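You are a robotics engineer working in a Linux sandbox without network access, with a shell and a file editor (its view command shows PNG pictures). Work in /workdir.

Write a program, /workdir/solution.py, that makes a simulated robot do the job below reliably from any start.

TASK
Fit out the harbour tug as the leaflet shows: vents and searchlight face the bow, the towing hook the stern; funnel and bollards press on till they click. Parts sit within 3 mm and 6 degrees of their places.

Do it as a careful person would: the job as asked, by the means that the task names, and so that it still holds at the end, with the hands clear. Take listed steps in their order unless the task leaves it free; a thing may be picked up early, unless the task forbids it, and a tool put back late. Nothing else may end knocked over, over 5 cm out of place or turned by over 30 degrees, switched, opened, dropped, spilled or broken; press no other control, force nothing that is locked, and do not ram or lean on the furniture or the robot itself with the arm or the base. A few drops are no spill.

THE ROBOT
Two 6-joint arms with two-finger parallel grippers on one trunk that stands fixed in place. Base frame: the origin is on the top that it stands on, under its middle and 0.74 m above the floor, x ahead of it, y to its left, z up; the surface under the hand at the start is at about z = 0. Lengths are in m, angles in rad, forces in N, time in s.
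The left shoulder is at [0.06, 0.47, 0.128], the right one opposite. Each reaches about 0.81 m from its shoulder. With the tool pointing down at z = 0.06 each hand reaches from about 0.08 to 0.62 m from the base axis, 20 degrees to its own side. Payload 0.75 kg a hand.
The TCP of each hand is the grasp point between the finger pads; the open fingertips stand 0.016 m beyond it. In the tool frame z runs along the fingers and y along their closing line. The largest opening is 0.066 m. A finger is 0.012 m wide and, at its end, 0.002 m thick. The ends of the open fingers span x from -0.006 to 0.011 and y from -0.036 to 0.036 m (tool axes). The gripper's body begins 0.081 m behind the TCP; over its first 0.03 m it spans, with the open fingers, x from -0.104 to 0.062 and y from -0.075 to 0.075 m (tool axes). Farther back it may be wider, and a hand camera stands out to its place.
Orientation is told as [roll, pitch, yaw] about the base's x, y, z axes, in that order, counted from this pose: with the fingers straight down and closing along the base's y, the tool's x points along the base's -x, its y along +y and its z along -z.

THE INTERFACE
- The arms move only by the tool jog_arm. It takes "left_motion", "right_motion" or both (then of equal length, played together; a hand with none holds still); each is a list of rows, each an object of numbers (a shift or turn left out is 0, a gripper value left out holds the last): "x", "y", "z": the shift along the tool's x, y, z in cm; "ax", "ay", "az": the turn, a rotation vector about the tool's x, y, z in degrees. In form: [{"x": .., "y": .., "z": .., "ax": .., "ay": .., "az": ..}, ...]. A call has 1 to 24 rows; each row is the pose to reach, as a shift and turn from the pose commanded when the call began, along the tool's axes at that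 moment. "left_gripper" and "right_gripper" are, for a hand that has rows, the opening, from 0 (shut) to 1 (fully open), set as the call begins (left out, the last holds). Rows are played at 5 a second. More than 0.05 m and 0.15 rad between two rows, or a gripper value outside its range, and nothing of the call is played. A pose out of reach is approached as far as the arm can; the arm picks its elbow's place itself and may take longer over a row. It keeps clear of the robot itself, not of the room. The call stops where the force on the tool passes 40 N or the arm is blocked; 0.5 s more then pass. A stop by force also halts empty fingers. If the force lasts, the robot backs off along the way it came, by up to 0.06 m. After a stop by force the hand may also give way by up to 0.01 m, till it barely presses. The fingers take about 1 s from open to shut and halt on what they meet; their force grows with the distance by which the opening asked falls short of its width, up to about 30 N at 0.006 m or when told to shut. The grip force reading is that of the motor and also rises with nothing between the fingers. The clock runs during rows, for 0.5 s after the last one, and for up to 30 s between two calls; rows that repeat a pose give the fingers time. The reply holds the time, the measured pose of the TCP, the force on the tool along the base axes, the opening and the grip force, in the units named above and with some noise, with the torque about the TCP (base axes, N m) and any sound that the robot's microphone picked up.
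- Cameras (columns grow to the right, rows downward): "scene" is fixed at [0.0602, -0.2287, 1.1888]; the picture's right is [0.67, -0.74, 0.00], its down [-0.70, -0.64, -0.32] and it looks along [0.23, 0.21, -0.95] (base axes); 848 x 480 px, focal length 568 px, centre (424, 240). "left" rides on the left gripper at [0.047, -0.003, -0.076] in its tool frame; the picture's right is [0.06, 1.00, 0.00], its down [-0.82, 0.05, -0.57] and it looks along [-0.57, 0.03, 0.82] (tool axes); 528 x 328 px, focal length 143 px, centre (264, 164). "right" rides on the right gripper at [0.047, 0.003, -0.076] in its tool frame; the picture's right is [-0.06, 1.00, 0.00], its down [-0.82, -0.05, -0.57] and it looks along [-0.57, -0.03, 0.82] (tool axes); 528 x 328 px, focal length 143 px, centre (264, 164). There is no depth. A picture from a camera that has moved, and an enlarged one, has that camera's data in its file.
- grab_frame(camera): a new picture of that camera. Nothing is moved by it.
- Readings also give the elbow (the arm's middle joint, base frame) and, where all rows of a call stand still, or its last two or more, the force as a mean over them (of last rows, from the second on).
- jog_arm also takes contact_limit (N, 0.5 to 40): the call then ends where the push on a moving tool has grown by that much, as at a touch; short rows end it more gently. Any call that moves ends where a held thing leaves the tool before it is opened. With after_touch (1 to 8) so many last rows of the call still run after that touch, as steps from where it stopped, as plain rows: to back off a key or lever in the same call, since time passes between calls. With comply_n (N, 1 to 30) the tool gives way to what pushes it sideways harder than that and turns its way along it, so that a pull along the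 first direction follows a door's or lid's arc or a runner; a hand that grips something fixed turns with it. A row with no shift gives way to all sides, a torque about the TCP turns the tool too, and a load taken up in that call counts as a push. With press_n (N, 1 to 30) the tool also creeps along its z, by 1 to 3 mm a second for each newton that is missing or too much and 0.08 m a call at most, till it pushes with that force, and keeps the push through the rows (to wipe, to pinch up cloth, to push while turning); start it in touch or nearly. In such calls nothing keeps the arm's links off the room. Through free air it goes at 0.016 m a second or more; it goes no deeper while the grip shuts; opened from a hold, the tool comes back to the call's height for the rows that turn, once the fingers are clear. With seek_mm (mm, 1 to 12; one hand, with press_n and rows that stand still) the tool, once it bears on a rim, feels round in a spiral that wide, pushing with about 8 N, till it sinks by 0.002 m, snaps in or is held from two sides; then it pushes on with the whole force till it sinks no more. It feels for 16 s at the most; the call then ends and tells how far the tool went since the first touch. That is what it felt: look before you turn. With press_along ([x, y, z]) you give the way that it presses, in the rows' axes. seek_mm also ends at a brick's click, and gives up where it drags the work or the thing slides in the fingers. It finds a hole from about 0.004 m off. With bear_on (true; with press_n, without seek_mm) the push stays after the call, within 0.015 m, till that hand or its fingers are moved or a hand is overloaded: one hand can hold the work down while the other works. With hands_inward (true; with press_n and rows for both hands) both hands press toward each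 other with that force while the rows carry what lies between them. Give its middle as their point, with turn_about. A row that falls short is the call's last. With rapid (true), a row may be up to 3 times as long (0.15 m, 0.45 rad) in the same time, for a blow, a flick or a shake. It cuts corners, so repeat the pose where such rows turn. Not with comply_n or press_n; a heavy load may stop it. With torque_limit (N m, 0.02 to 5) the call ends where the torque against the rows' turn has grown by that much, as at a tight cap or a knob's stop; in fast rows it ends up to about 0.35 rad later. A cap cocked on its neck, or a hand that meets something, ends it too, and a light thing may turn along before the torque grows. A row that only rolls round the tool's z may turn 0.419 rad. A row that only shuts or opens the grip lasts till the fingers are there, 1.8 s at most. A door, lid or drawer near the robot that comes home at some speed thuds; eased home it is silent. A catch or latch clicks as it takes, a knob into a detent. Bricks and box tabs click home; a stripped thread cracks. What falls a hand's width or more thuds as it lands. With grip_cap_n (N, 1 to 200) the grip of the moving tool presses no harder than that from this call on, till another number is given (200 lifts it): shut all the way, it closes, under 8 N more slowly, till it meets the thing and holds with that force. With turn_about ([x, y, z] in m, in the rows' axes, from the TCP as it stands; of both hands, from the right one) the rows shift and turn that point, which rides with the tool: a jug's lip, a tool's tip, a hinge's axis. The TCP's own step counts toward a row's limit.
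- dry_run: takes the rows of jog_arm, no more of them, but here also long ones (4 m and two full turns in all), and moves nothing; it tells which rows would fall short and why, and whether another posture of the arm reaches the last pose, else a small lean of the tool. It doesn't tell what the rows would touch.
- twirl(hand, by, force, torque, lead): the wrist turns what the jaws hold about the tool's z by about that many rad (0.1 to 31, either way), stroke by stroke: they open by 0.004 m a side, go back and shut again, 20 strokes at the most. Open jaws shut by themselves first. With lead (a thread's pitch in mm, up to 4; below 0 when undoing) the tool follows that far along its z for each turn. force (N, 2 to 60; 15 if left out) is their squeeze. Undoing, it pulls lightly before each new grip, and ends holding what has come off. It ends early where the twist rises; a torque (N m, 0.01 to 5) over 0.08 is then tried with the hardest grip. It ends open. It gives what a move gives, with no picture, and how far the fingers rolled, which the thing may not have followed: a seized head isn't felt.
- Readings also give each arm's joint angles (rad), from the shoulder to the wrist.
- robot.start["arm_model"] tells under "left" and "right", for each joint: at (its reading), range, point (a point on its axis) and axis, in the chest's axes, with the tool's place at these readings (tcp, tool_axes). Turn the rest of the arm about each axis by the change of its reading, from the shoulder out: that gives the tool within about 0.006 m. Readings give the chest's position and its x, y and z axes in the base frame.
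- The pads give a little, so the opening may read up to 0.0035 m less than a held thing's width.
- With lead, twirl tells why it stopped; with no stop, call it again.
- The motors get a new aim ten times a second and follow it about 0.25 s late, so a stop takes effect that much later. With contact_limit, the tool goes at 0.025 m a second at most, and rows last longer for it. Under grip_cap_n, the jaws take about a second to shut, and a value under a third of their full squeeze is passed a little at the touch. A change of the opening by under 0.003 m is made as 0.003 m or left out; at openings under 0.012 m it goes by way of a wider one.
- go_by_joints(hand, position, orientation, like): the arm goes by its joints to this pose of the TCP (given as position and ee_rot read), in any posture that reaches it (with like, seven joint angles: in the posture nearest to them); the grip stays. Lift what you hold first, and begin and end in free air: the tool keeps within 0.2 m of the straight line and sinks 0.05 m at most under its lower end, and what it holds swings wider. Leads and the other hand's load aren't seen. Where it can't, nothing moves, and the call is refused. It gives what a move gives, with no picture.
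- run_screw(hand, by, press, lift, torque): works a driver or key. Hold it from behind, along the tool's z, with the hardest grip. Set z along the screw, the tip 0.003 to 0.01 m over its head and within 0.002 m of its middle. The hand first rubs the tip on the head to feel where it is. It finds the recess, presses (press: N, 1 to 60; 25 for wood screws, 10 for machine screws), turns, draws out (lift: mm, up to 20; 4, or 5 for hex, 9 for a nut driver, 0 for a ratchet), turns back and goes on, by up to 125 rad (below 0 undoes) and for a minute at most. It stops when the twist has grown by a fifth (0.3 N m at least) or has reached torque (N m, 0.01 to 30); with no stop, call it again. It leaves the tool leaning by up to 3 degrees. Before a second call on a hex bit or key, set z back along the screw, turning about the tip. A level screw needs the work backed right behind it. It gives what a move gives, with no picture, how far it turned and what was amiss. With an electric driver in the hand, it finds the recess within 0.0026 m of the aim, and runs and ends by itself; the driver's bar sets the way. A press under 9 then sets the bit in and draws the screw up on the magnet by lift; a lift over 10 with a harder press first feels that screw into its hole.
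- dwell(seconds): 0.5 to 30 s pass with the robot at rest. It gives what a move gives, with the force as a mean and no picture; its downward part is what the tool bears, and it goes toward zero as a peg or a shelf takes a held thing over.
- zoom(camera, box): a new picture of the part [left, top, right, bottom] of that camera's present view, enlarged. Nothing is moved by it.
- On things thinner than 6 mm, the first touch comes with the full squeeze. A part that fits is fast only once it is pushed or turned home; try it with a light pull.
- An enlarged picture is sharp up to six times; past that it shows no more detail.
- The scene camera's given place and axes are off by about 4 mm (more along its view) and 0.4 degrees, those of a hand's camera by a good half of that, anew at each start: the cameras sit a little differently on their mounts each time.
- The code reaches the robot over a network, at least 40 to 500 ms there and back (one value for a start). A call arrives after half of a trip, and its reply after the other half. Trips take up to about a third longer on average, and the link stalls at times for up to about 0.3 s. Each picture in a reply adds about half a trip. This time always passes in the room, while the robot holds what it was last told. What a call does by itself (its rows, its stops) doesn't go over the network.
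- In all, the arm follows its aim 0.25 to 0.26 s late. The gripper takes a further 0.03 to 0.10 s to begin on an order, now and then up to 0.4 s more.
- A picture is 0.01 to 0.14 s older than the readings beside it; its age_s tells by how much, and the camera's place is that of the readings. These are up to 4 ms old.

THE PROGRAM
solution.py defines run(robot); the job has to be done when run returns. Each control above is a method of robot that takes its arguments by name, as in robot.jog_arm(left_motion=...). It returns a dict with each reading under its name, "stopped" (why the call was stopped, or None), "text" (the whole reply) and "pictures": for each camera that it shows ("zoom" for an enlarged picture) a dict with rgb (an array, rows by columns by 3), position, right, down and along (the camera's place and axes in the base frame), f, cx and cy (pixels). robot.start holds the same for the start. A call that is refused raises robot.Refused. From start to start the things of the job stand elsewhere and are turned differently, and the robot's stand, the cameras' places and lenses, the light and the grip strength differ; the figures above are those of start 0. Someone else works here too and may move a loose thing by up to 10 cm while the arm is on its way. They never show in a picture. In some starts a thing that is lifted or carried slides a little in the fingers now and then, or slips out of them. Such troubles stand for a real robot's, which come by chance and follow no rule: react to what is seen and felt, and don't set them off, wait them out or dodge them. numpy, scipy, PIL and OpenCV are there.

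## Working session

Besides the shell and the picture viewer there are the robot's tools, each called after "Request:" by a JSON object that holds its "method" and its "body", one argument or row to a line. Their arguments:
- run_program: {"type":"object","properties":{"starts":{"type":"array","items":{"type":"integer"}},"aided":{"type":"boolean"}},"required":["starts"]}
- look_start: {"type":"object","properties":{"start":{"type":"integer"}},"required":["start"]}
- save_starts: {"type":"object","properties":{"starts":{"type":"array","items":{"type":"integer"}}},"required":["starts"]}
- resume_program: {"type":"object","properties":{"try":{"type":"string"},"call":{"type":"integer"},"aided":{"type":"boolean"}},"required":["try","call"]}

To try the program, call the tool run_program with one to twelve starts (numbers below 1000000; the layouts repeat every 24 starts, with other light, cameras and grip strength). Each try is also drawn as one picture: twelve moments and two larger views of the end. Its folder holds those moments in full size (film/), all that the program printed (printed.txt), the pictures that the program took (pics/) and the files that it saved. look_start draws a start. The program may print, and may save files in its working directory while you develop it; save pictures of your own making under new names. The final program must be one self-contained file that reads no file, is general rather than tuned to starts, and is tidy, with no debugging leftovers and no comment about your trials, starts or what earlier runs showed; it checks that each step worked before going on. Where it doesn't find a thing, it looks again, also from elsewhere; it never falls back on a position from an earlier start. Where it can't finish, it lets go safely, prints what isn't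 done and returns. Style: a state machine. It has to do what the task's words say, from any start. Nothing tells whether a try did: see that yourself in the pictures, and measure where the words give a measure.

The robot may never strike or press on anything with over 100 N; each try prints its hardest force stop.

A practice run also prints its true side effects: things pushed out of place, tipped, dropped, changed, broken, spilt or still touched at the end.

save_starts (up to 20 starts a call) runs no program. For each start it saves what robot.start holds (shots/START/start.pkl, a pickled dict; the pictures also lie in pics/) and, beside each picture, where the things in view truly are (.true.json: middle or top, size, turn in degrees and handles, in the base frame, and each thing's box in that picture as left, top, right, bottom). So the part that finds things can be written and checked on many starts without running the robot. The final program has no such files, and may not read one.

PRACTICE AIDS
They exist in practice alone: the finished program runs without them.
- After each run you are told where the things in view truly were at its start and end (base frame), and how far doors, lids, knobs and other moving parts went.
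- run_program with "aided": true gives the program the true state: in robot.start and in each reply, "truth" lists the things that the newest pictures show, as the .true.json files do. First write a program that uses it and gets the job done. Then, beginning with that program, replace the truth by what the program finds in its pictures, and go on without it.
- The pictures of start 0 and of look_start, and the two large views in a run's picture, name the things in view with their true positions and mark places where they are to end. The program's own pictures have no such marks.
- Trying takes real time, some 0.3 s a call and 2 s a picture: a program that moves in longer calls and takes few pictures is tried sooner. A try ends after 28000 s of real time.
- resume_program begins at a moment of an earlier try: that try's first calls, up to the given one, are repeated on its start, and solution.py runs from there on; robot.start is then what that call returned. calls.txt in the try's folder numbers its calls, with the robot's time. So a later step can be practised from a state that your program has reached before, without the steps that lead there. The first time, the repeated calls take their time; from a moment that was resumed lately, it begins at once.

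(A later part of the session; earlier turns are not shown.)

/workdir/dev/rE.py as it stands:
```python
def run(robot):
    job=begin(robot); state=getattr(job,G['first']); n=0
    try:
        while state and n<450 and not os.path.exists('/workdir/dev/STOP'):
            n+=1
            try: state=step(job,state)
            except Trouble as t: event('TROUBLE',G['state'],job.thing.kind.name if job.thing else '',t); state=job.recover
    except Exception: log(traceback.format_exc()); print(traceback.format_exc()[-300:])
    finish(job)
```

```bash
cd /workdir; ls; wc -l src/*.py dev/log.py dev/rE.py
```

```text
dev
m1.png
pics
runs
shots
solution.py
src
start0
t1.png
t2.png
t3.png
t_leaf.png
t_mos.png
   113 src/a_geom.py
   192 src/b_shape.py
   214 src/c_view.py
   217 src/d_things.py
   128 src/d_with_kit.py
   232 src/e_arm.py
   127 src/f_rig.py
   267 src/g_site.py
    72 src/h_moves.py
   265 src/i_find.py
   372 src/j_plan.py
   174 src/k_hand.py
   288 src/l_job.py
    80 dev/log.py
     9 dev/rE.py
  2750 total
```

```bash
cd /workdir; cat src/l_job.py; cat dev/log.py dev/rE.py dev/mk.sh
```

```text
# ---------------------------------------------------------------- the job


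class Job:
    """The state machine: each state does one step, checks it, and gives the next state."""

    MOST_TRIES, MOST_SEARCHES, MOST_TROUBLES = 10, 4, 40

    def __init__(self, robot):
        self.rig = Rig(robot)
        self.site = Site(self.rig)
        self.arms = list(self.rig.arms.values())
        self.slot = self.move = self.thing = self.arm = self.seat = self.hunch = None
        self.searches = self.troubles = self.repeats = self.pecks = 0
        self.upset = False

    def wake(self):
        for arm in self.arms:
            arm.take_up()
        for arm in self.arms:
            park(self.site, arm)
        return self.find_hull

    def find_hull(self):
        site = self.site
        shot = self.rig.shoot("scene")
        if not site.find_hull(shot):
            raise Trouble("the hull is not to be seen")
        site.find_leaflet(shot)
        site.learn_from_hull(self.rig.shoot("scene", apply(site.hull(), HULL.box), 0.03))
        for arm in self.arms:
            calibrate(site, arm)
            park(site, arm)
        site.find_leaflet(shot)
        return self.survey

    def survey(self):
        """Looks over the whole table from above."""
        site = self.site
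        for arm in self.arms:
            park(site, arm)
        site.unseen = table_points(site)
        scan(site, "scene", self.upset)
        return self.inspect

    def inspect(self):
        """Takes a hand's camera to one part that is unsure, or to one place that has been hidden."""
        site = self.site
        unsure = [thing for thing in site.loose() if not thing.sure and len(thing.eyes) < 3]
        if unsure:
            thing = min(unsure, key=lambda thing: min(np.linalg.norm(thing.middle() - arm.pose()[:3, 3]) for arm in self.arms))
            arm = look_at(site, apply(thing.pose, thing.model.points[::5]), 0.19 + 0.05 * bool(site.missing()), [thing], thing.eyes)
            thing.eyes.append(self.rig.eye(arm.side if arm else "scene")[:3, 3])
        elif site.missing() and len(site.unseen):
            near = np.linalg.norm(site.unseen[:, None] - site.unseen, axis=2) < 0.07
            best = np.argmax(near.sum(1) / (0.3 + np.linalg.norm(site.unseen - site.hull()[:3, 3], axis=1)) ** 4)
            arm = look_at(site, site.unseen[near[best]], 0.25)
            site.unseen = site.unseen[np.linalg.norm(site.unseen - site.unseen[best], axis=1) > 0.03]
        else:
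            return self.choose
        if arm:
            scan(site, arm.side, self.upset)
        return self.inspect

    def look_about(self):
        """Looks for a part near the hand, when it isn't where it was thought to be."""
        if self.thing in self.site.things:
            self.site.things.remove(self.thing)
        scan(self.site, self.arm.side, self.upset)
        return self.survey if self.thing.kind in self.site.missing() else self.inspect

    def choose(self):
        """Plans the next move: one that keeps a later part within reach, or else one for the next slot."""
        site, move = self.site, None
        slot = next((slot for slot in site.slots if not slot.thing), None)
        if slot is None:
            return self.review
        if not site.loose(slot.kind):
            self.searches, self.upset = self.searches + 1, self.upset or self.searches > 0
            return self.survey if self.searches <= self.MOST_SEARCHES else self.give_up
        slot.tries += 1
        if slot.tries > self.MOST_TRIES:
            return self.give_up
        for thing in site.loose() if slot.step > 2 else ():
            if not move and not thing.vetted and thing.kind is not slot.kind:
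                move = forestall(site, thing)
                thing.vetted = not move
        if not move:
            move, cost, self.slot = plan(site, slot.kind)
            for thing in site.loose(slot.kind) if cost > 3 * EASY_COST else ():
                other = make_room(site, thing) or (None if move else fetch(site, thing))
                if other:
                    move = other
                    break
        if not move:
            for thing in site.loose(slot.kind):
                thing.sure, thing.eyes = False, []
            return self.inspect
        self.move, self.thing, self.arm, self.repeats = move, move.thing, move.arm, 0
        return self.approach

    def approach(self):
        """Takes the hand near the part, and has a last look at how that lies."""
        site, thing, move = self.site, self.thing, self.move
        go_above(site, move.take, move.take.empty, move.take.opening)
        held = inverse(thing.pose) @ move.take.tool
        if not look_again(site, self.rig.shoot(self.arm.side, thing.corners(), 0.03), thing):
            return self.look_about
        stance = Stance(Room(site.solids([thing])), thing.kind, thing.pose)
        take = stance.best_access(self.arm, (thing.pose @ held)[None], [move.take.grip], move.width)
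        self.repeats += 1
        if not take or take.cost > move.take.cost + EASY_COST or self.repeats > 3:
            return self.choose
        shift, turn = gap(shifted(take.tool, take.empty), shifted(move.take.tool, move.take.empty))
        move.take = take
        return self.approach if shift > 0.012 or turn > 0.15 else self.pick

    def pick(self):
        thing, arm, take = self.thing, self.arm, self.move.take
        go(arm, shifted(take.tool, take.empty))
        if not grasp(take, thing, self.move.width):
            arm.set_fingers(take.opening)
            go(arm, shifted(take.tool, take.empty))
            arm.shunned.append(take.tool)
            self.upset = True
            return self.look_about
        thing.holder, arm.load, self.repeats = arm, thing, 0
        for shift in take.loaded:
            go(arm, shifted(take.tool, shift))
        return self.carry

    def carry(self):
        """Takes the part to just over its target, or over the open table if it sits badly in the fingers."""
        move, arm = self.move, self.arm
        self.repeats += 1
        leave = self.repeats < 5 and move.target.access_with(arm, self.thing.grip, move.width)
        if not leave or leave.cost > move.leave.cost + 2 * EASY_COST:
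            move.target, leave = place_for_load(self.site, arm, move.width)
            if not leave:
                return self.give_up
        move.leave = leave
        go_above(self.site, leave, leave.loaded[-1])
        return self.align

    def align(self):
        """Looks at how the part sits in the fingers, and at where it is to go."""
        site, move, arm, thing = self.site, self.move, self.arm, self.thing
        if not holds(arm, move.width) and arm.opening() < 2.5 * MM:
            raise Trouble("the part is gone from the fingers")
        study_grip(site, arm)
        shift, turn = gap(move.leave.grip, thing.grip)
        if (shift > 4 * MM or turn > 6 * DEG) and self.repeats < 6:
            return self.carry
        self.seat = move.leave.tool @ move.leave.grip
        if not move.target.seated:
            return self.set_down
        ground = study_ground(site, arm, self.slot)
        ground = study_stud(site, arm, self.slot, ground) if self.slot.stud else ground
        self.seat = ground @ self.slot.place @ inverse(move.target.pose) @ self.seat
        self.hunch, self.pecks = self.hunch if self.repeats > 1 and self.hunch else Hunch(), self.pecks if self.repeats > 1 else 0
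        return self.insert

    def set_down(self):
        thing, arm = self.thing, self.arm
        tool = self.seat @ inverse(thing.grip)
        go(arm, shifted(tool, 0.008 * UP))
        bear_down(arm, shifted(tool, -MM * UP), 1.0, 0.006)
        self.let_go()
        thing.pose, thing.cov = self.seat, level_doubt(self.seat, 3, 0.5, 0.4, 4)
        thing.moves, thing.vetted = thing.moves + 1, True
        return self.choose

    def insert(self):
        """Makes one try at the seat; after a miss the grip is looked at anew."""
        site, thing, arm, slot = self.site, self.thing, self.arm, self.slot
        clicks, self.pecks = self.rig.clicks, self.pecks + 1
        if try_seat(site, arm, self.seat, self.hunch, 5.0 + min(2 * slot.tries, 8)):
            slot.clicked = not thing.kind.clicks or self.rig.clicks > clicks or press_home(arm, (12, 18, 24))
            thing.slot, slot.thing, self.hunch = slot, thing, None
            self.let_go()
            thing.pose, thing.cov, self.repeats = self.seat, level_doubt(self.seat, 0.4, 0.3, 0.3, 0.7), 0
            return self.verify
        study_grip(site, arm)
        shift, turn = gap(self.move.leave.grip, thing.grip)
        if self.pecks % 6 and shift < 4 * MM and turn < 6 * DEG:
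            return self.insert
        go(arm, shifted(arm.pose(), 0.02 * UP))
        if self.pecks >= 18:
            arm.shunned.append(self.move.leave.tool)
            self.repeats = 5
        return self.carry

    def let_go(self):
        thing, arm = self.thing, self.arm
        stop_pushing(arm)
        thing.pose, thing.holder, arm.load = arm.pose() @ thing.grip, None, None
        arm.set_fingers(self.move.leave.opening)
        go(arm, shifted(arm.pose(), self.move.leave.empty))

    def verify(self):
        """Looks whether the part sits in its place, a second time from elsewhere if it doesn't seem to."""
        site, thing, slot, arm = self.site, self.thing, self.slot, self.arm
        if self.repeats:
            arm = look_at(site, apply(thing.pose, thing.model.points[::5]), 0.17, [thing], thing.eyes) or arm
        seat = study_ground(site, arm, slot) @ slot.place
        seat = min(seat @ thing.kind.equals, key=lambda pose: gap(pose, thing.pose)[1])
        shot = self.rig.shoot(arm.side, apply(seat, thing.model.box), 0.014)
        fit, seated = study_seated(site, shot, thing, seat)
        thing.eyes, self.repeats = [shot.pose()[:3, 3]], self.repeats + 1
        if seated:
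            thing.pose, self.searches = seat, 0
            return self.choose if slot.clicked else self.press
        if self.repeats < 2:
            return self.verify
        thing.slot, slot.thing, self.arm, self.upset = None, None, arm, True
        if not likely(fit):
            return self.look_about
        thing.pose, thing.cov = fit.pose, level_doubt(fit.pose, 1, 1, 2, 2)
        return self.choose

    def press(self):
        """Presses a part on with the shut fingertips."""
        site, thing, slot = self.site, self.thing, self.slot
        access = way_to_press(site, thing)
        if access is None:
            return self.give_up
        self.arm = arm = access.arm
        go_above(site, access, access.empty, 0.0)
        top = apply(study_ground(site, arm, slot) @ slot.place, thing.model.high * UP)
        tool = shifted(access.tool, top - apply(thing.pose, thing.model.high * UP))
        ease_to(arm, shifted(tool, 4 * MM * UP), (0.8, 0.8, 1.5), 3)
        bear_down(arm, tool, 4.0)
        slot.clicked, slot.tries, self.repeats = press_home(arm, (12, 18, 23, 27, 30)), slot.tries + 1, 0
        go(arm, shifted(tool, access.empty))
        return self.verify if slot.clicked or slot.tries < self.MOST_TRIES else self.give_up

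    def recover(self):
        """Gets the arms going again after a step went wrong."""
        site, arm, thing = self.site, self.arm, self.thing
        self.troubles += 1
        if self.troubles > self.MOST_TROUBLES or site.hull_start is None:
            return self.give_up
        dropped = arm and arm.load and arm.opening() < max(self.move.width - 6 * MM, 2.5 * MM)
        if arm and arm.load and not dropped:
            self.rig.call("dwell", seconds=1.0)
            dropped = arm.opening() < max(self.move.width - 6 * MM, 2.5 * MM)
        if dropped:
            thing.pose, thing.holder, arm.load, self.upset = arm.pose() @ thing.grip, None, None, True
            site.things.remove(thing)
        for one in self.arms:
            if one.adrift:
                back_off(site, one)
        if dropped:
            arm.set_fingers(FULL_OPENING)
            return self.look_about
        if arm and arm.load:
            arm.shunned.append(self.move.leave.tool)
            return self.carry
        if thing and thing.slot:
            self.repeats = 0
            return self.verify
        if arm:
            arm.shunned.append(self.move.take.tool)
        return self.inspect

    def review(self):
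        return self.finish

    def give_up(self):
        return self.finish

    def finish(self):
        for arm in self.arms:
            park(self.site, arm)
        undone = [slot.kind.name for slot in self.site.slots if not slot.thing or not slot.clicked]
        print("not fitted: " + ", ".join(undone) if undone else "the tug is fitted out")
        return None


def run(robot):
    job = Job(robot)
    state = job.wake
    while state:
        try:
            state = state()
        except Trouble:
            state = job.recover


# ---- development logging
import pickle,os,time,traceback
exec(open('/workdir/dev/ck.py').read())
np.set_printoptions(precision=1,suppress=True,linewidth=200)
LOGF=open('log.txt','w'); T0=time.time(); G={}; MOVES=[]; EVENTS=[]
def log(*a): print(f"{G['rig'].reading['time'] if 'rig' in G else 0:6.1f}",*a,file=LOGF,flush=True)
def event(*a): EVENTS.append(f"{G['rig'].reading['time']:.0f}s "+' '.join(map(str,a))); log('EVENT',*a)
def tw(A,B): return to_twist(inverse(A)@B)*np.r_[[1e3]*3,[1/DEG]*3]
def btw(A,B): return np.r_[(B[:3,3]-A[:3,3])*1e3,Rotation.from_matrix(B[:3,:3]@A[:3,:3].T).as_rotvec()/DEG]
def wrapf(name,after,holder=None):
    f=getattr(holder,name) if holder else globals()[name]
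    def g(*a,**k):
        r=f(*a,**k); after(r,*a,**k); return r
    setattr(holder,name,g) if holder else globals().__setitem__(name,g)
def _shot(r,s,rig,camera,picture):
    G['n']=n=s.n=s.number; site=G['site']; job=G['job']
    os.makedirs('d',exist_ok=True); d=dict(picture); d['rgb']=cv2.imencode('.jpg',picture['rgb'],[cv2.IMWRITE_JPEG_QUALITY,97])[1]
    d.update(cam=camera,est=s.pose(),tool=s.tool() if s.arm else None,opening=s.opening if s.arm else None,hull=site.hull() if site.hull_start is not None else None,leaflet=site.leaflet,
      arms=[(a.side,p) for a,p in s.postures.items()],doubt0=s.reach(np.eye(4))@rig.errors.cov@s.reach(np.eye(4)).T,state=G.get('state'),slot=site.slots.index(job.slot) if job.slot else None,seat=job.seat,
      things=[(t.kind.name,t.pose,t.cov,site.slots.index(t.slot) if t.slot else None,t.grip if t.holder else None,t is job.thing) for t in site.things])
    pickle.dump(d,open(f"d/{n:03d}_{G.get('state')}.pkl",'wb'))
wrapf('__init__',_shot,Shot)
def _call(r,s,control,**k):
    G['calls']=G.get('calls',0)+1
    if r.get('stopped'): log('   STOP',control,r['stopped'])
    for l in r.get('text','').split('\n'):
        if l.startswith('heard') or l and not l.startswith(('time','left','right','chest','stop')) and control not in('zoom','grab_frame'):
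            log('   TEXT',l)
            if 'thud' in l: event('thud in',G.get('state'),G['job'].thing.kind.name if G['job'].thing else '')
wrapf('call',_call,Rig)
_follow=Arm.follow
def follow(s,path,pace=.04,push=None,*a,**k):
    q0,a0=s.told_joints(),s.motors.solve(s.aim)[0]; r=_follow(s,path,pace,push,*a,**k); P=np.atleast_2d(path)
    MOVES.append(dict(side=s.side,t=s.rig.reading['time'],q0=q0,a0=a0,path=P-s.rig.errors.of_joints(s,P),q=s.told_joints(),aim=s.motors.solve(s.aim)[0],push=push,pace=pace,stopped=r,state=G.get('state'),load=bool(s.load),force=s.rig.reading[s.side+'_force']))
    if G.get('state') in VERBOSE: log('      move',btw(s.chain.pose(P[-1]),s.pose()),f"push {-push[2]:.0f}" if push is not None else '',s.rig.reading[s.side+'_force'] if push is not None else '')
    return r
Arm.follow=follow; VERBOSE=('pick','insert','set_down','press','nudge')
def fs(f): return 'None' if f is None else f'sup{f.support:.2f} n{f.count} tint{f.tinted:.2f} sh{f.shown:.2f} s{f.score:.0f}'
def _confirm(f,s,kind,T,cov):
    if G.get('state') in ('verify','align','press') or G.get('state')=='approach' and T is G['job'].thing.pose: log(f'   #{s.shot.n} confirm',kind.name,fs(f),btw(T,f.pose))
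wrapf('confirm',_confirm,Search)
_sg=study_grip
def study_grip(site,arm):
    g=arm.load.grip; f=_sg(site,arm); log(f"   #{G['n']} grip",fs(f),tw(PAD,arm.load.grip@inverse(g)@PAD),'w',round(arm.opening()*1e3,1))
    if f is None: event('grip not seen',arm.load.kind.name,G['n'])
    return f
_lh=Site.learn_from_hull
def lh(s,shot):
    A=inverse(shot.pose())@s.hull(); r=_lh(s,shot)
    if r is None: log(f'   #{shot.n} hull not fitted')
    elif shot.arm:
        p=frame(shot.tool()[:3,3]); log(f'   #{shot.n} hull surprise',btw(p,r@inverse(shot.pose()@A)@p),'rest',btw(p,r@inverse(s.hull())@p))
    return r
Site.learn_from_hull=lh
wrapf('grasp',lambda r,access,thing,width:(log if r else event)('   grasp',r,thing.kind.name,f'w {access.arm.opening()*1e3:.1f} of {width*1e3:.1f}'))
wrapf('bear_down',lambda r,arm,target,force,*a,**k:log(f'   bear {force} left {r*1e3:.1f}',*(['at',btw(G['job'].seat,arm.pose()@arm.load.grip)] if arm.load else [])))
wrapf('add',lambda r,s,t:log(f"   #{G['n']} found",t.kind.name,(t.middle()*1e3).round(),f'up{t.pose[2,2]:.1f} sh{t.shown:.2f}',t.sure),Site)
def _stud(r,site,arm,slot,ground): G['stud']=btw(ground@slot.place,r@slot.place)[:2]; log(f"   #{G['n']} stud",G['stud'])
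wrapf('study_stud',_stud)
wrapf('try_seat',lambda r,site,arm,seat,hunch,force:log('   TRY',arm.load.kind.name,r,G['job'].pecks,btw(seat,arm.pose()@arm.load.grip),f'rise {rise_over(seat,arm.pose()@arm.load.grip,arm.load.model)*1e3:.1f} lean {np.arccos(-arm.pose()[2,2])/DEG:.0f}'))
wrapf('press_home',lambda r,arm,forces:(log if r else event)('   click',r,G['job'].thing.kind.name,G['state']))
wrapf('study_seated',lambda r,site,shot,thing,seat:(log if r[1] else event)(f'   #{shot.n} seated',r[1],thing.kind.name,fs(r[0]),btw(seat,r[0].pose)))
def acc(m,a): return f"{np.arccos(-a.tool[2,2])/DEG:.0f}d o{(a.opening-m.width)*1000:.0f} c{a.cost:.1f}{' side' if len(a.loaded)>1 else ''}" if a else '-'
def step(job,state):
    G['state']=state.__name__; m=job.move
    if state.__name__ in CHECK: save_ck(job,state.__name__,f"ck/{G.get('calls',0):04d}_{state.__name__}.pkl")
    log(state.__name__,f"@{G.get('calls',0)}",*([job.thing.kind.name,m.arm.side,f"w{m.width*1e3:.0f} [{acc(m,m.take)} sk{gap(m.take.tool@m.take.grip,m.thing.pose)[1]/DEG:.0f}|{acc(m,m.leave)}]",'seat' if m.target and m.target.seated else 'stage',(job.thing.middle()*1e3).round()] if state.__name__=='approach' else []))
    if state.__name__ in ('look_about','give_up','nudge'): event(state.__name__,job.thing.kind.name if job.thing else '')
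    return state()
def finish(job):
    pickle.dump(MOVES,open('moves.pkl','wb')); print('; '.join(' '.join(e.split())[:70] for e in EVENTS)[:500]); print('fitted',sum(bool(s.thing) for s in job.site.slots),'time',job.rig.reading['time'],'real',round(time.time()-T0),'cpu',round(time.process_time()))
def begin(robot):
    if robot.start['time']>0.5:
        job,G['first'],G['calls']=load_ck(robot,open('/workdir/dev/resume.txt').read().strip())
    else:
        job=Job(robot); G['first']='wake'; os.makedirs('ck',exist_ok=True); pickle.dump(dict(robot.start),open('ck/start.pkl','wb'))
    G.update(job=job,rig=job.rig,site=job.site); return job
CHECK=('choose','align','survey','recover','look_about','verify')
def run(robot):
    job=begin(robot); state=getattr(job,G['first']); n=0
    try:
        while state and n<450 and not os.path.exists('/workdir/dev/STOP'):
            n+=1
            try: state=step(job,state)
            except Trouble as t: event('TROUBLE',G['state'],job.thing.kind.name if job.thing else '',t); state=job.recover
    except Exception: log(traceback.format_exc()); print(traceback.format_exc()[-300:])
    finish(job)
#!/bin/bash
# usage: mk.sh script.py  -> solution.py = src + script
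cd /workdir; cat src/[a-y]_*.py "$@" > solution.py
```

```bash
cd /workdir; cat src/a_geom.py src/e_arm.py src/f_rig.py
```

```text
import itertools

import cv2
import numpy as np
from scipy.spatial import ConvexHull, cKDTree
from scipy.spatial.transform import Rotation

# ---------------------------------------------------------------- geometry

MM = 1e-3
DEG = np.pi / 180
UP = np.array([0.0, 0.0, 1.0])


def unit(v):
    v = np.asarray(v, float)
    return v / np.maximum(np.linalg.norm(v, axis=-1, keepdims=True), 1e-12)


def rot_x(a):
    c, s = np.cos(a), np.sin(a)
    return np.array([[1, 0, 0], [0, c, -s], [0, s, c]])


def rot_y(a):
    c, s = np.cos(a), np.sin(a)
    return np.array([[c, 0, s], [0, 1, 0], [-s, 0, c]])


def rot_z(a):
    c, s = np.cos(a), np.sin(a)
    return np.array([[c, -s, 0], [s, c, 0], [0, 0, 1]])


def spin(axis, angles):
    """Rotation matrices about one coordinate axis."""
    i, j = (axis + 1) % 3, (axis + 2) % 3
    R = np.zeros(np.shape(angles) + (3, 3))
    R[..., axis, axis] = 1
    R[..., i, i] = R[..., j, j] = np.cos(angles)
    R[..., j, i] = np.sin(angles)
    R[..., i, j] = -R[..., j, i]
    return R


def frames(positions, axes):
    T = np.zeros(np.broadcast_shapes(np.shape(positions)[:-1], np.shape(axes)[:-2]) + (4, 4))
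    T[..., :3, :3], T[..., :3, 3], T[..., 3, 3] = axes, positions, 1
    return T


def frame(position=(0, 0, 0), axes=None):
    """A pose as a 4 x 4 matrix."""
    T = np.eye(4)
    T[:3, 3] = position
    if axes is not None:
        T[:3, :3] = axes
    return T


def inverse(T):
    return frame(-T[:3, :3].T @ T[:3, 3], T[:3, :3].T)


def apply(T, points):
    return np.asarray(points) @ T[:3, :3].T + T[:3, 3]


def shifted(T, by):
    """The pose T moved by a vector of the outer frame."""
    return frame(T[:3, 3] + by, T[:3, :3])


def from_twist(twist):
    return frame(twist[:3], cv2.Rodrigues(np.array(twist[3:], float))[0])


def to_twist(T):
    return np.r_[T[:3, 3], Rotation.from_matrix(T[:3, :3]).as_rotvec()]


def gap(A, B):
    """Distance and angle between two poses."""
    twist = to_twist(inverse(A) @ B)
    return np.linalg.norm(twist[:3]), np.linalg.norm(twist[3:])


def blend(A, B, share):
    return A @ from_twist(to_twist(inverse(A) @ B) * share)


def skew(v):
    return np.array([[0, -v[2], v[1]], [v[2], 0, -v[0]], [-v[1], v[0], 0]])


def adjoint(T):
    """Carries a small twist from the inner frame of T to its outer frame."""
    R = T[:3, :3]
    return np.block([[R, skew(T[:3, 3]) @ R], [np.zeros((3, 3)), R]])


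def spread(shift, turn):
    """Covariance of a twist from its deviations in mm and degrees."""
    return np.diag(np.r_[np.ones(3) * shift * MM, np.ones(3) * turn * DEG] ** 2)


def heading(v):
    return np.arctan2(v[1], v[0])


def wrap(angle, period=2 * np.pi):
    return (angle + period / 2) % period - period / 2


# ---------------------------------------------------------------- the arms

SIDES = ("left", "right")
DOWNWARD = np.diag([-1.0, 1.0, -1.0])
UPPER_ARM, FOREARM, HAND = np.array([0.0595, 0.0, 0.3]), 0.3, 0.2
FULL_OPENING = 0.066
JOINT_STIFFNESS = np.array([40.0, 140.0, 180.0, 45.0, 50.0, 8.0])
# By how much a joint's aim must lead it: constant, per N m of weight, and the same two for its friction.
USUAL_LEAD = 1e-3 * np.array([[0, 0, 2.0, 0], [0, -2.5, 4.5, 1.25], [0, -2.1, 3.0, 1.0],
                              [0, -5.0, 3.3, 1.0], [0, -5.0, 4.5, 1.0], [0, 0, 2.5, 0]])
# How far the motors' aim strays from the one given, and the share of that which lasts from one move to the next.
STRAY, STRAY_KEPT = 1.2 * MM, 0.9


class Trouble(Exception):
    """A step did not go as it should."""


class Chain:
    """The kinematics of one arm; angles and poses may come in stacks."""

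    def __init__(self, model, chest):
        self.sense = np.sign(model["axis"][0][2])
        self.base = frame(np.add(chest, model["point"][1]))
        self.limits = np.delete(model["range"], 2, 0) + [0.1, -0.1]

    def links(self, q):
        """Places and axes of the six joints, and the tool's pose."""
        q = np.asarray(q, float)
        at, R = np.broadcast_to(self.base[:3, 3], q.shape[:-1] + (3,)), self.base[:3, :3]
        places, axes = [], []
        steps = (0 * UP, UPPER_ARM, FOREARM * UP, 0 * UP, 0 * UP, HAND * UP)
        for j, (axis, step) in enumerate(zip((2, 1, 1, 2, 1, 2), steps)):
            sense = self.sense if axis == 2 else 1
            R = R @ spin(axis, sense * q[..., j])
            places.append(at)
            axes.append(sense * R[..., axis])
            at = at + R @ step
        return np.stack(places, -2), np.stack(axes, -2), frames(at, R)

    def pose(self, q):
        return self.links(q)[2]

    @staticmethod
    def bends(out, up):
        """The shoulder's and the elbow's angles that put the wrist that far out from the shoulder and above it."""
        length, crook = np.linalg.norm(UPPER_ARM), np.arctan2(UPPER_ARM[0], UPPER_ARM[2])
        bend = np.arccos(np.clip((out ** 2 + up ** 2 - length ** 2 - FOREARM ** 2) / (2 * length * FOREARM), -1, 1))
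        lift = np.arctan2(out, up) - crook - np.arctan2(FOREARM * np.sin(bend), length + FOREARM * np.cos(bend))
        return lift, bend + crook

    def raised(self, q, height, drawn_in):
        """A posture like q with the tool that high, and the wrist drawn by a share toward mid reach.

        Without a share, the arm swings up from its shoulder."""
        places, _, tool = self.links(q)
        if not drawn_in and tool[2, 3] >= height:
            return q
        postures, rise = np.tile(q, (33, 1)), np.linspace(0, 0.32, 33)
        if drawn_in is None:
            postures[:, 1] -= 2 * rise
        else:
            wrist = places[3] - places[0]
            out, up = np.hypot(*wrist[:2]), wrist[2] + rise
            out = np.minimum(out + drawn_in * (0.3 - out), np.sqrt(np.maximum(0.585 ** 2 - up ** 2, 0.04)))
            postures[:, 1], postures[:, 2] = self.bends(out, up)
            postures[:, 4] = np.clip(q[4] - np.cos(q[3]) * (postures - q)[:, 1:3].sum(1), 0.3, max(q[4], 1.6))
        heights = self.pose(postures)[:, 2, 3]
        return postures[np.argmax(heights >= min(height, heights.max()))]

    def solve(self, T):
        """Joint angles for tool poses, and how far they stay from every limit (below 0: out of reach)."""
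        T = inverse(self.base) @ T
        wrist = T[..., :3, 3] - HAND * T[..., :3, 2]
        swing, out = np.arctan2(wrist[..., 1], wrist[..., 0]), np.hypot(wrist[..., 0], wrist[..., 1])
        lift, elbow = self.bends(out, wrist[..., 2])
        M = np.swapaxes(spin(2, swing) @ spin(1, lift + elbow), -1, -2) @ T[..., :3, :3]
        q = np.stack([self.sense * swing, lift, elbow, self.sense * np.arctan2(M[..., 1, 2], M[..., 0, 2]),
                      np.arccos(np.clip(M[..., 2, 2], -1, 1)),
                      self.sense * np.arctan2(M[..., 2, 1], -M[..., 2, 0])], -1)
        slack = np.minimum(q - self.limits[:, 0], self.limits[:, 1] - q).min(-1)
        others = (elbow - 0.5, q[..., 4] - 0.25, 2.0 - np.abs(q[..., 3]), 2.3 - np.abs(swing), 3 * (out - 0.12))
        return q, np.min([slack, *others], 0)

    def jacobian(self, q):
        """The tool's speed and spin in the base frame for each joint."""
        places, axes, T = self.links(q)
        return np.swapaxes(np.concatenate([np.cross(axes, T[..., None, :3, 3] - places), axes], -1), -1, -2)

    def weight(self, q):
        """Roughly the torque that the arm's own weight puts on each joint."""
        places, axes, T = self.links(q)
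        masses = ((1, 0.8, places[..., 1:3, :].mean(-2)), (2, 0.75, places[..., 2:4, :].mean(-2)),
                  (5, 0.9, T[..., :3, 3] - 0.11 * T[..., :3, 2] - 0.01 * T[..., :3, 0]))
        return sum((np.arange(6) <= last) * (np.cross(centre[..., None, :] - places, -9.81 * mass * UP) * axes).sum(-1)
                   for last, mass, centre in masses)


class Arm:
    """Moves one arm along true joint angles, allowing for its offsets, its sag and its friction."""

    def __init__(self, rig, side):
        self.rig, self.side = rig, side
        start = rig.robot.start
        self.motors, self.chain = (Chain(start["arm_model"][side], start["chest position"]) for _ in range(2))
        self.mount = inverse(self.told_pose()) @ camera_pose(start["pictures"][side])
        self.aim = self.told_pose()
        doubt = np.tile([1.0, 0.6, 1.0, 0.3], (6, 1))
        doubt[3:, 1] = 3.0
        self.habits = np.r_[USUAL_LEAD.ravel(), np.zeros(3)]
        self.habits_cov = np.diag(np.r_[1e-3 * doubt.ravel(), [STRAY] * 3] ** 2)
        self.load, self.adrift, self.shunned = None, True, []

    def told_pose(self):
        reading = self.rig.reading
        axes = Rotation.from_euler("xyz", reading[self.side + "_ee_rot"]).as_matrix() @ DOWNWARD
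        return frame(reading[self.side + "_position"], axes)

    def told_joints(self):
        return self.motors.solve(self.told_pose())[0]

    def joints(self):
        q = self.told_joints()
        return q + self.rig.errors.of_joints(self, q)

    def pose(self):
        return self.chain.pose(self.joints())

    def lens(self):
        """The camera's pose in the tool frame."""
        return self.mount @ from_twist(self.rig.errors.of_mount(self))

    def opening(self):
        return self.rig.reading[self.side + "_grip_width"]

    def pushes_down(self):
        return self.rig.reading[self.side + "_force"][2]

    def lead_terms(self, q, sense):
        weight = self.chain.weight(q)
        return np.stack([np.ones_like(weight), weight, sense, sense * np.abs(weight)], -1)

    def forget_stray(self, kept):
        scale = np.r_[np.ones(24), [kept] * 3]
        self.habits = scale * self.habits
        self.habits_cov = np.outer(scale, scale) * self.habits_cov + np.diag(1 - scale ** 2) * STRAY ** 2

    def learn_habits(self, sense):
        """Learns, from the joints that were turning when a move through free air ended, how they trail their aims."""
        q = self.told_joints()
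        terms, lead = self.lead_terms(q, sense), self.motors.solve(self.aim)[0] - q
        yields = np.linalg.inv(self.motors.jacobian(q))[:, :3]
        for j in np.nonzero(sense)[0]:
            row = np.r_[np.outer(np.eye(6)[j], terms[j]).ravel(), -yields[j]]
            pull = self.habits_cov @ row
            doubt, miss = row @ pull + 0.0025 ** 2, lead[j] - row @ self.habits
            if miss ** 2 < 14 * doubt:
                self.habits = self.habits + pull * miss / doubt
                self.habits_cov = self.habits_cov - np.outer(pull, pull) / doubt

    def take_up(self):
        """Gives the arm a known aim, a little above where it stands."""
        self.aim, self.adrift = shifted(self.told_pose(), 0.02 * UP), False
        self.rig.call("go_by_joints", hand=self.side, position=self.aim[:3, 3].tolist(),
                      orientation=Rotation.from_matrix(self.aim[:3, :3] @ DOWNWARD).as_euler("xyz").tolist(),
                      like=self.rig.reading[self.side + "_joint angles"])

    def play(self, aims, opening=None, **options):
        """Sends poses to the motors as rows; tells why the arm was stopped, if it was."""
        if opening is not None:
            options[self.side + "_gripper"] = float(np.clip(opening / FULL_OPENING, 0, 1))
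        while len(aims):
            rows, last = [], self.aim
            for aim in aims[:24]:
                twist = to_twist(inverse(self.aim) @ aim)
                if rows and np.linalg.norm(twist[3:]) > 2.6:
                    break
                rows.append(dict(zip(("x", "y", "z", "ax", "ay", "az"), np.r_[twist[:3] * 100, twist[3:] / DEG].tolist())))
                last = aim
            reading = self.rig.call("jog_arm", **{self.side + "_motion": rows}, **options)
            self.aim, aims = last, aims[len(rows):]
            if reading["stopped"] or "out of reach" in reading["text"]:
                self.aim, self.adrift = self.told_pose(), True
                return reading["stopped"] or "the arm fell short"
        return None

    def follow(self, path, pace=0.04, push=None, opening=None, rest=0, **options):
        """Goes along true joint angles at pace m a row; push is a force to bear on something with at the end."""
        here = self.told_joints()
        path = np.atleast_2d(path)
        path = np.r_[[here], path - self.rig.errors.of_joints(self, path)]
        sense = np.clip(np.diff(path, axis=0) / 0.0015, -1, 1)
        for k in range(1, len(sense)):
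            sense[k] = np.where(np.abs(sense[k]) < 1, np.clip(sense[k - 1] + 2 * sense[k], -1, 1), sense[k])
        self.forget_stray(STRAY_KEPT ** (1 + len(sense) / 6))
        aims = path[1:] + (self.lead_terms(path[1:], sense) * self.habits[:24].reshape(6, 4)).sum(-1)
        if push is not None:
            aims[-1] += self.chain.jacobian(path[-1])[:3].T @ push / JOINT_STIFFNESS
        aims = np.r_[[self.motors.solve(shifted(self.aim, self.habits[24:]))[0]], aims]
        fine = np.concatenate([np.linspace(a, b, int(np.abs(b - a).max() / 0.02) + 2)[1:] for a, b in zip(aims, aims[1:])])
        fine = np.r_[aims[:1], fine]
        poses = self.motors.pose(fine)
        turn = Rotation.from_matrix(np.swapaxes(poses[:-1, :3, :3], 1, 2) @ poses[1:, :3, :3]).magnitude()
        shift = np.linalg.norm(np.diff(poses[:, :3, 3], axis=0), axis=1)
        length = np.r_[0, np.cumsum(np.maximum(shift / pace, turn / min(0.14, 8 * pace)) + 1e-9)]
        marks = np.linspace(0, length[-1], int(np.ceil(length[-1])) + 1)[1:]
        rows = self.motors.pose(np.array([np.interp(marks, length, joint) for joint in fine.T]).T)
        rows[:, :3, 3] -= self.habits[24:]
        stopped = self.play(list(rows) + [rows[-1]] * rest, opening, **options)
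        if not self.adrift and push is None and not options:
            turned, least = (self.told_joints() - here, 0.0015) if len(path) < 6 else (path[-1] - path[-4], 0.015)
            self.learn_habits(np.sign(turned) * (np.abs(turned) > least))
        return stopped

    def straight(self, start, end):
        """Joint angles along a straight line between two tool poses, or None where it leaves the reach."""
        shift, turn = gap(start, end)
        shares = np.linspace(0, 1, int(max(shift / 0.012, turn / 0.08)) + 2)[1:]
        path, slack = self.chain.solve(np.array([blend(start, end, share) for share in shares]))
        jumps = np.abs(np.diff(np.r_[[self.chain.solve(start)[0]], path], axis=0)).max()
        return path if slack.min() > -0.03 and jumps < 0.6 else None

    def slide(self, target, pace=0.02, **options):
        """Takes the tool straight to a pose."""
        path = self.straight(self.pose(), target)
        if path is None:
            raise Trouble("the way leaves the arm's reach")
        return self.follow(path, pace, **options)

    def set_fingers(self, opening, **options):
        self.play([self.aim] * (3 + int(abs(opening - self.opening()) / 0.012)), opening, **options)

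# ---------------------------------------------------------------- the robot and what it gets wrong

SAGGING = [1, 2, 4]


class Errors:
    """A running estimate of the joints' offsets and sag, the cameras' mounts and the hull's place."""

    BLOCKS = {"left": slice(0, 21), "right": slice(21, 42), "scene": slice(42, 48), "hull": slice(48, 54)}

    def __init__(self, arms):
        self.arms = arms
        joints = [0.02, 0.012, 0.015, 0.04, 0.025, 0.045]
        arm = np.r_[joints, 0.001, 0.002, 0.004, 3 * MM, 3 * MM, 2 * MM, 0.003, 0.003, 0.001, [2.3 * MM] * 3, [0.2 * DEG] * 3]
        scene = np.r_[4 * MM, 4 * MM, 8 * MM, [0.45 * DEG] * 3]
        hull = np.r_[30 * MM, 30 * MM, 0.3 * MM, 0.03 * DEG, 0.03 * DEG, 4 * DEG]
        self.values, self.cov = np.zeros(54), np.diag(np.r_[arm, arm, scene, hull] ** 2)

    def of(self, name):
        return self.values[self.BLOCKS[name]]

    def of_joints(self, arm, q):
        values = self.of(arm.side)
        return values[:6] + arm.chain.weight(q) * (values[6:9] @ np.eye(6)[SAGGING])

    def of_mount(self, arm):
        return self.of(arm.side)[15:]

    def learn(self, reach, doubt, twist, left):
        """Takes in a fit: reach tells how the errors move the fitted pose, doubt and left its covariances."""
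        gain = self.cov @ reach.T @ np.linalg.inv(doubt)
        self.values = self.values + gain @ twist
        self.cov = self.cov - gain @ (doubt - left) @ gain.T
        for side, arm in self.arms.items():
            arm.chain.base = arm.motors.base @ from_twist(self.of(side)[9:15])


class Shot:
    """A picture, with what the arm read when it was taken."""

    def __init__(self, rig, camera, picture):
        self.rig, self.camera, self.picture, self.view = rig, camera, picture, View(picture)
        self.number = rig.shots = rig.shots + 1
        self.arm = rig.arms.get(camera)
        self.postures = {arm: (arm.joints(), arm.opening()) for arm in rig.arms.values() if arm is not self.arm}
        if self.arm:
            self.told, self.opening = self.arm.told_joints(), self.arm.opening()

    def tool(self):
        return self.arm.chain.pose(self.told + self.rig.errors.of_joints(self.arm, self.told))

    def pose(self):
        if self.arm:
            return self.tool() @ self.arm.lens()
        return self.view.told @ from_twist(self.rig.errors.of("scene"))

    def sight(self):
        return Camera(self.picture, self.pose())

    def reach(self, T):
        """How the errors move a thing at the pose T, as this picture shows it, in the thing's own frame."""
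        reach = np.zeros((6, len(self.rig.errors.values)))
        block = reach[:, Errors.BLOCKS[self.camera]]
        block[:, -6:] = -adjoint(inverse(T) @ self.pose())
        if self.arm:
            joints = -adjoint(inverse(T) @ frame(self.tool()[:3, 3])) @ self.arm.chain.jacobian(self.told)
            block[:, :6], block[:, 6:9] = joints, (joints * self.arm.chain.weight(self.told))[:, SAGGING]
            block[:, 9:15] = -adjoint(inverse(T) @ self.arm.chain.base)
        return reach

    def wobble(self, T):
        """The doubt about a thing's pose that no error accounts for."""
        if not self.arm:
            return spread(0.3, 0.05)
        carry = adjoint(inverse(T) @ self.tool())
        return carry @ spread(0.35, 0.12) @ carry.T

    def doubt(self, T):
        reach = self.reach(T)
        return reach @ self.rig.errors.cov @ reach.T + self.wobble(T)


class Rig:
    """The robot with its latest readings."""

    def __init__(self, robot):
        self.robot, self.reading, self.shots, self.clicks = robot, dict(robot.start), 0, 0
        self.arms = {side: Arm(self, side) for side in SIDES}
        self.errors = Errors(self.arms)
        self.wide = {name: {key: value for key, value in picture.items() if key != "rgb"}
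                     for name, picture in robot.start["pictures"].items()}
        self.shapes = {name: np.array(np.shape(picture["rgb"])[1::-1]) for name, picture in robot.start["pictures"].items()}

    def call(self, control, **arguments):
        try:
            reply = getattr(self.robot, control)(**arguments)
        except self.robot.Refused as refusal:
            raise Trouble(f"{control} was refused: {refusal}") from refusal
        if "pictures" not in reply or not reply["pictures"]:
            self.reading.update(reply)
        self.clicks += any(line.startswith("heard") and ("snap" in line or "click" in line) for line in reply["text"].splitlines())
        return reply

    def eye(self, camera):
        if camera in self.arms:
            return self.arms[camera].pose() @ self.arms[camera].lens()
        return camera_pose(self.wide[camera]) @ from_twist(self.errors.of("scene"))

    def shoot(self, camera, points=None, border=0.0, most=6.0):
        """Takes a picture, enlarged to show the points with a border (m) round them."""
        shape, lens = self.shapes[camera], self.wide[camera]
        if points is not None:
            local = apply(inverse(self.eye(camera)), points)
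            scale = lens["f"] / np.maximum(local[:, 2:], 0.02)
            at = local[:, :2] * scale + [lens["cx"], lens["cy"]]
            low, high = np.clip((at - border * scale).min(0), 0, shape), np.clip((at + border * scale).max(0), 0, shape)
            share = max(((high - low) / shape).max(), 1 / most)
            if share < 0.95:
                return self.zoom(camera, (low + high) / 2, share)
        return Shot(self, camera, self.call("grab_frame", camera=camera)["pictures"][camera])

    def zoom(self, camera, middle, share):
        shape = self.shapes[camera]
        corner = np.clip(middle - share * shape / 2, 0, (1 - share) * shape)
        box = np.r_[corner, np.minimum(corner + share * shape, shape)]
        return Shot(self, camera, self.call("zoom", camera=camera, box=box.tolist())["pictures"]["zoom"])
```

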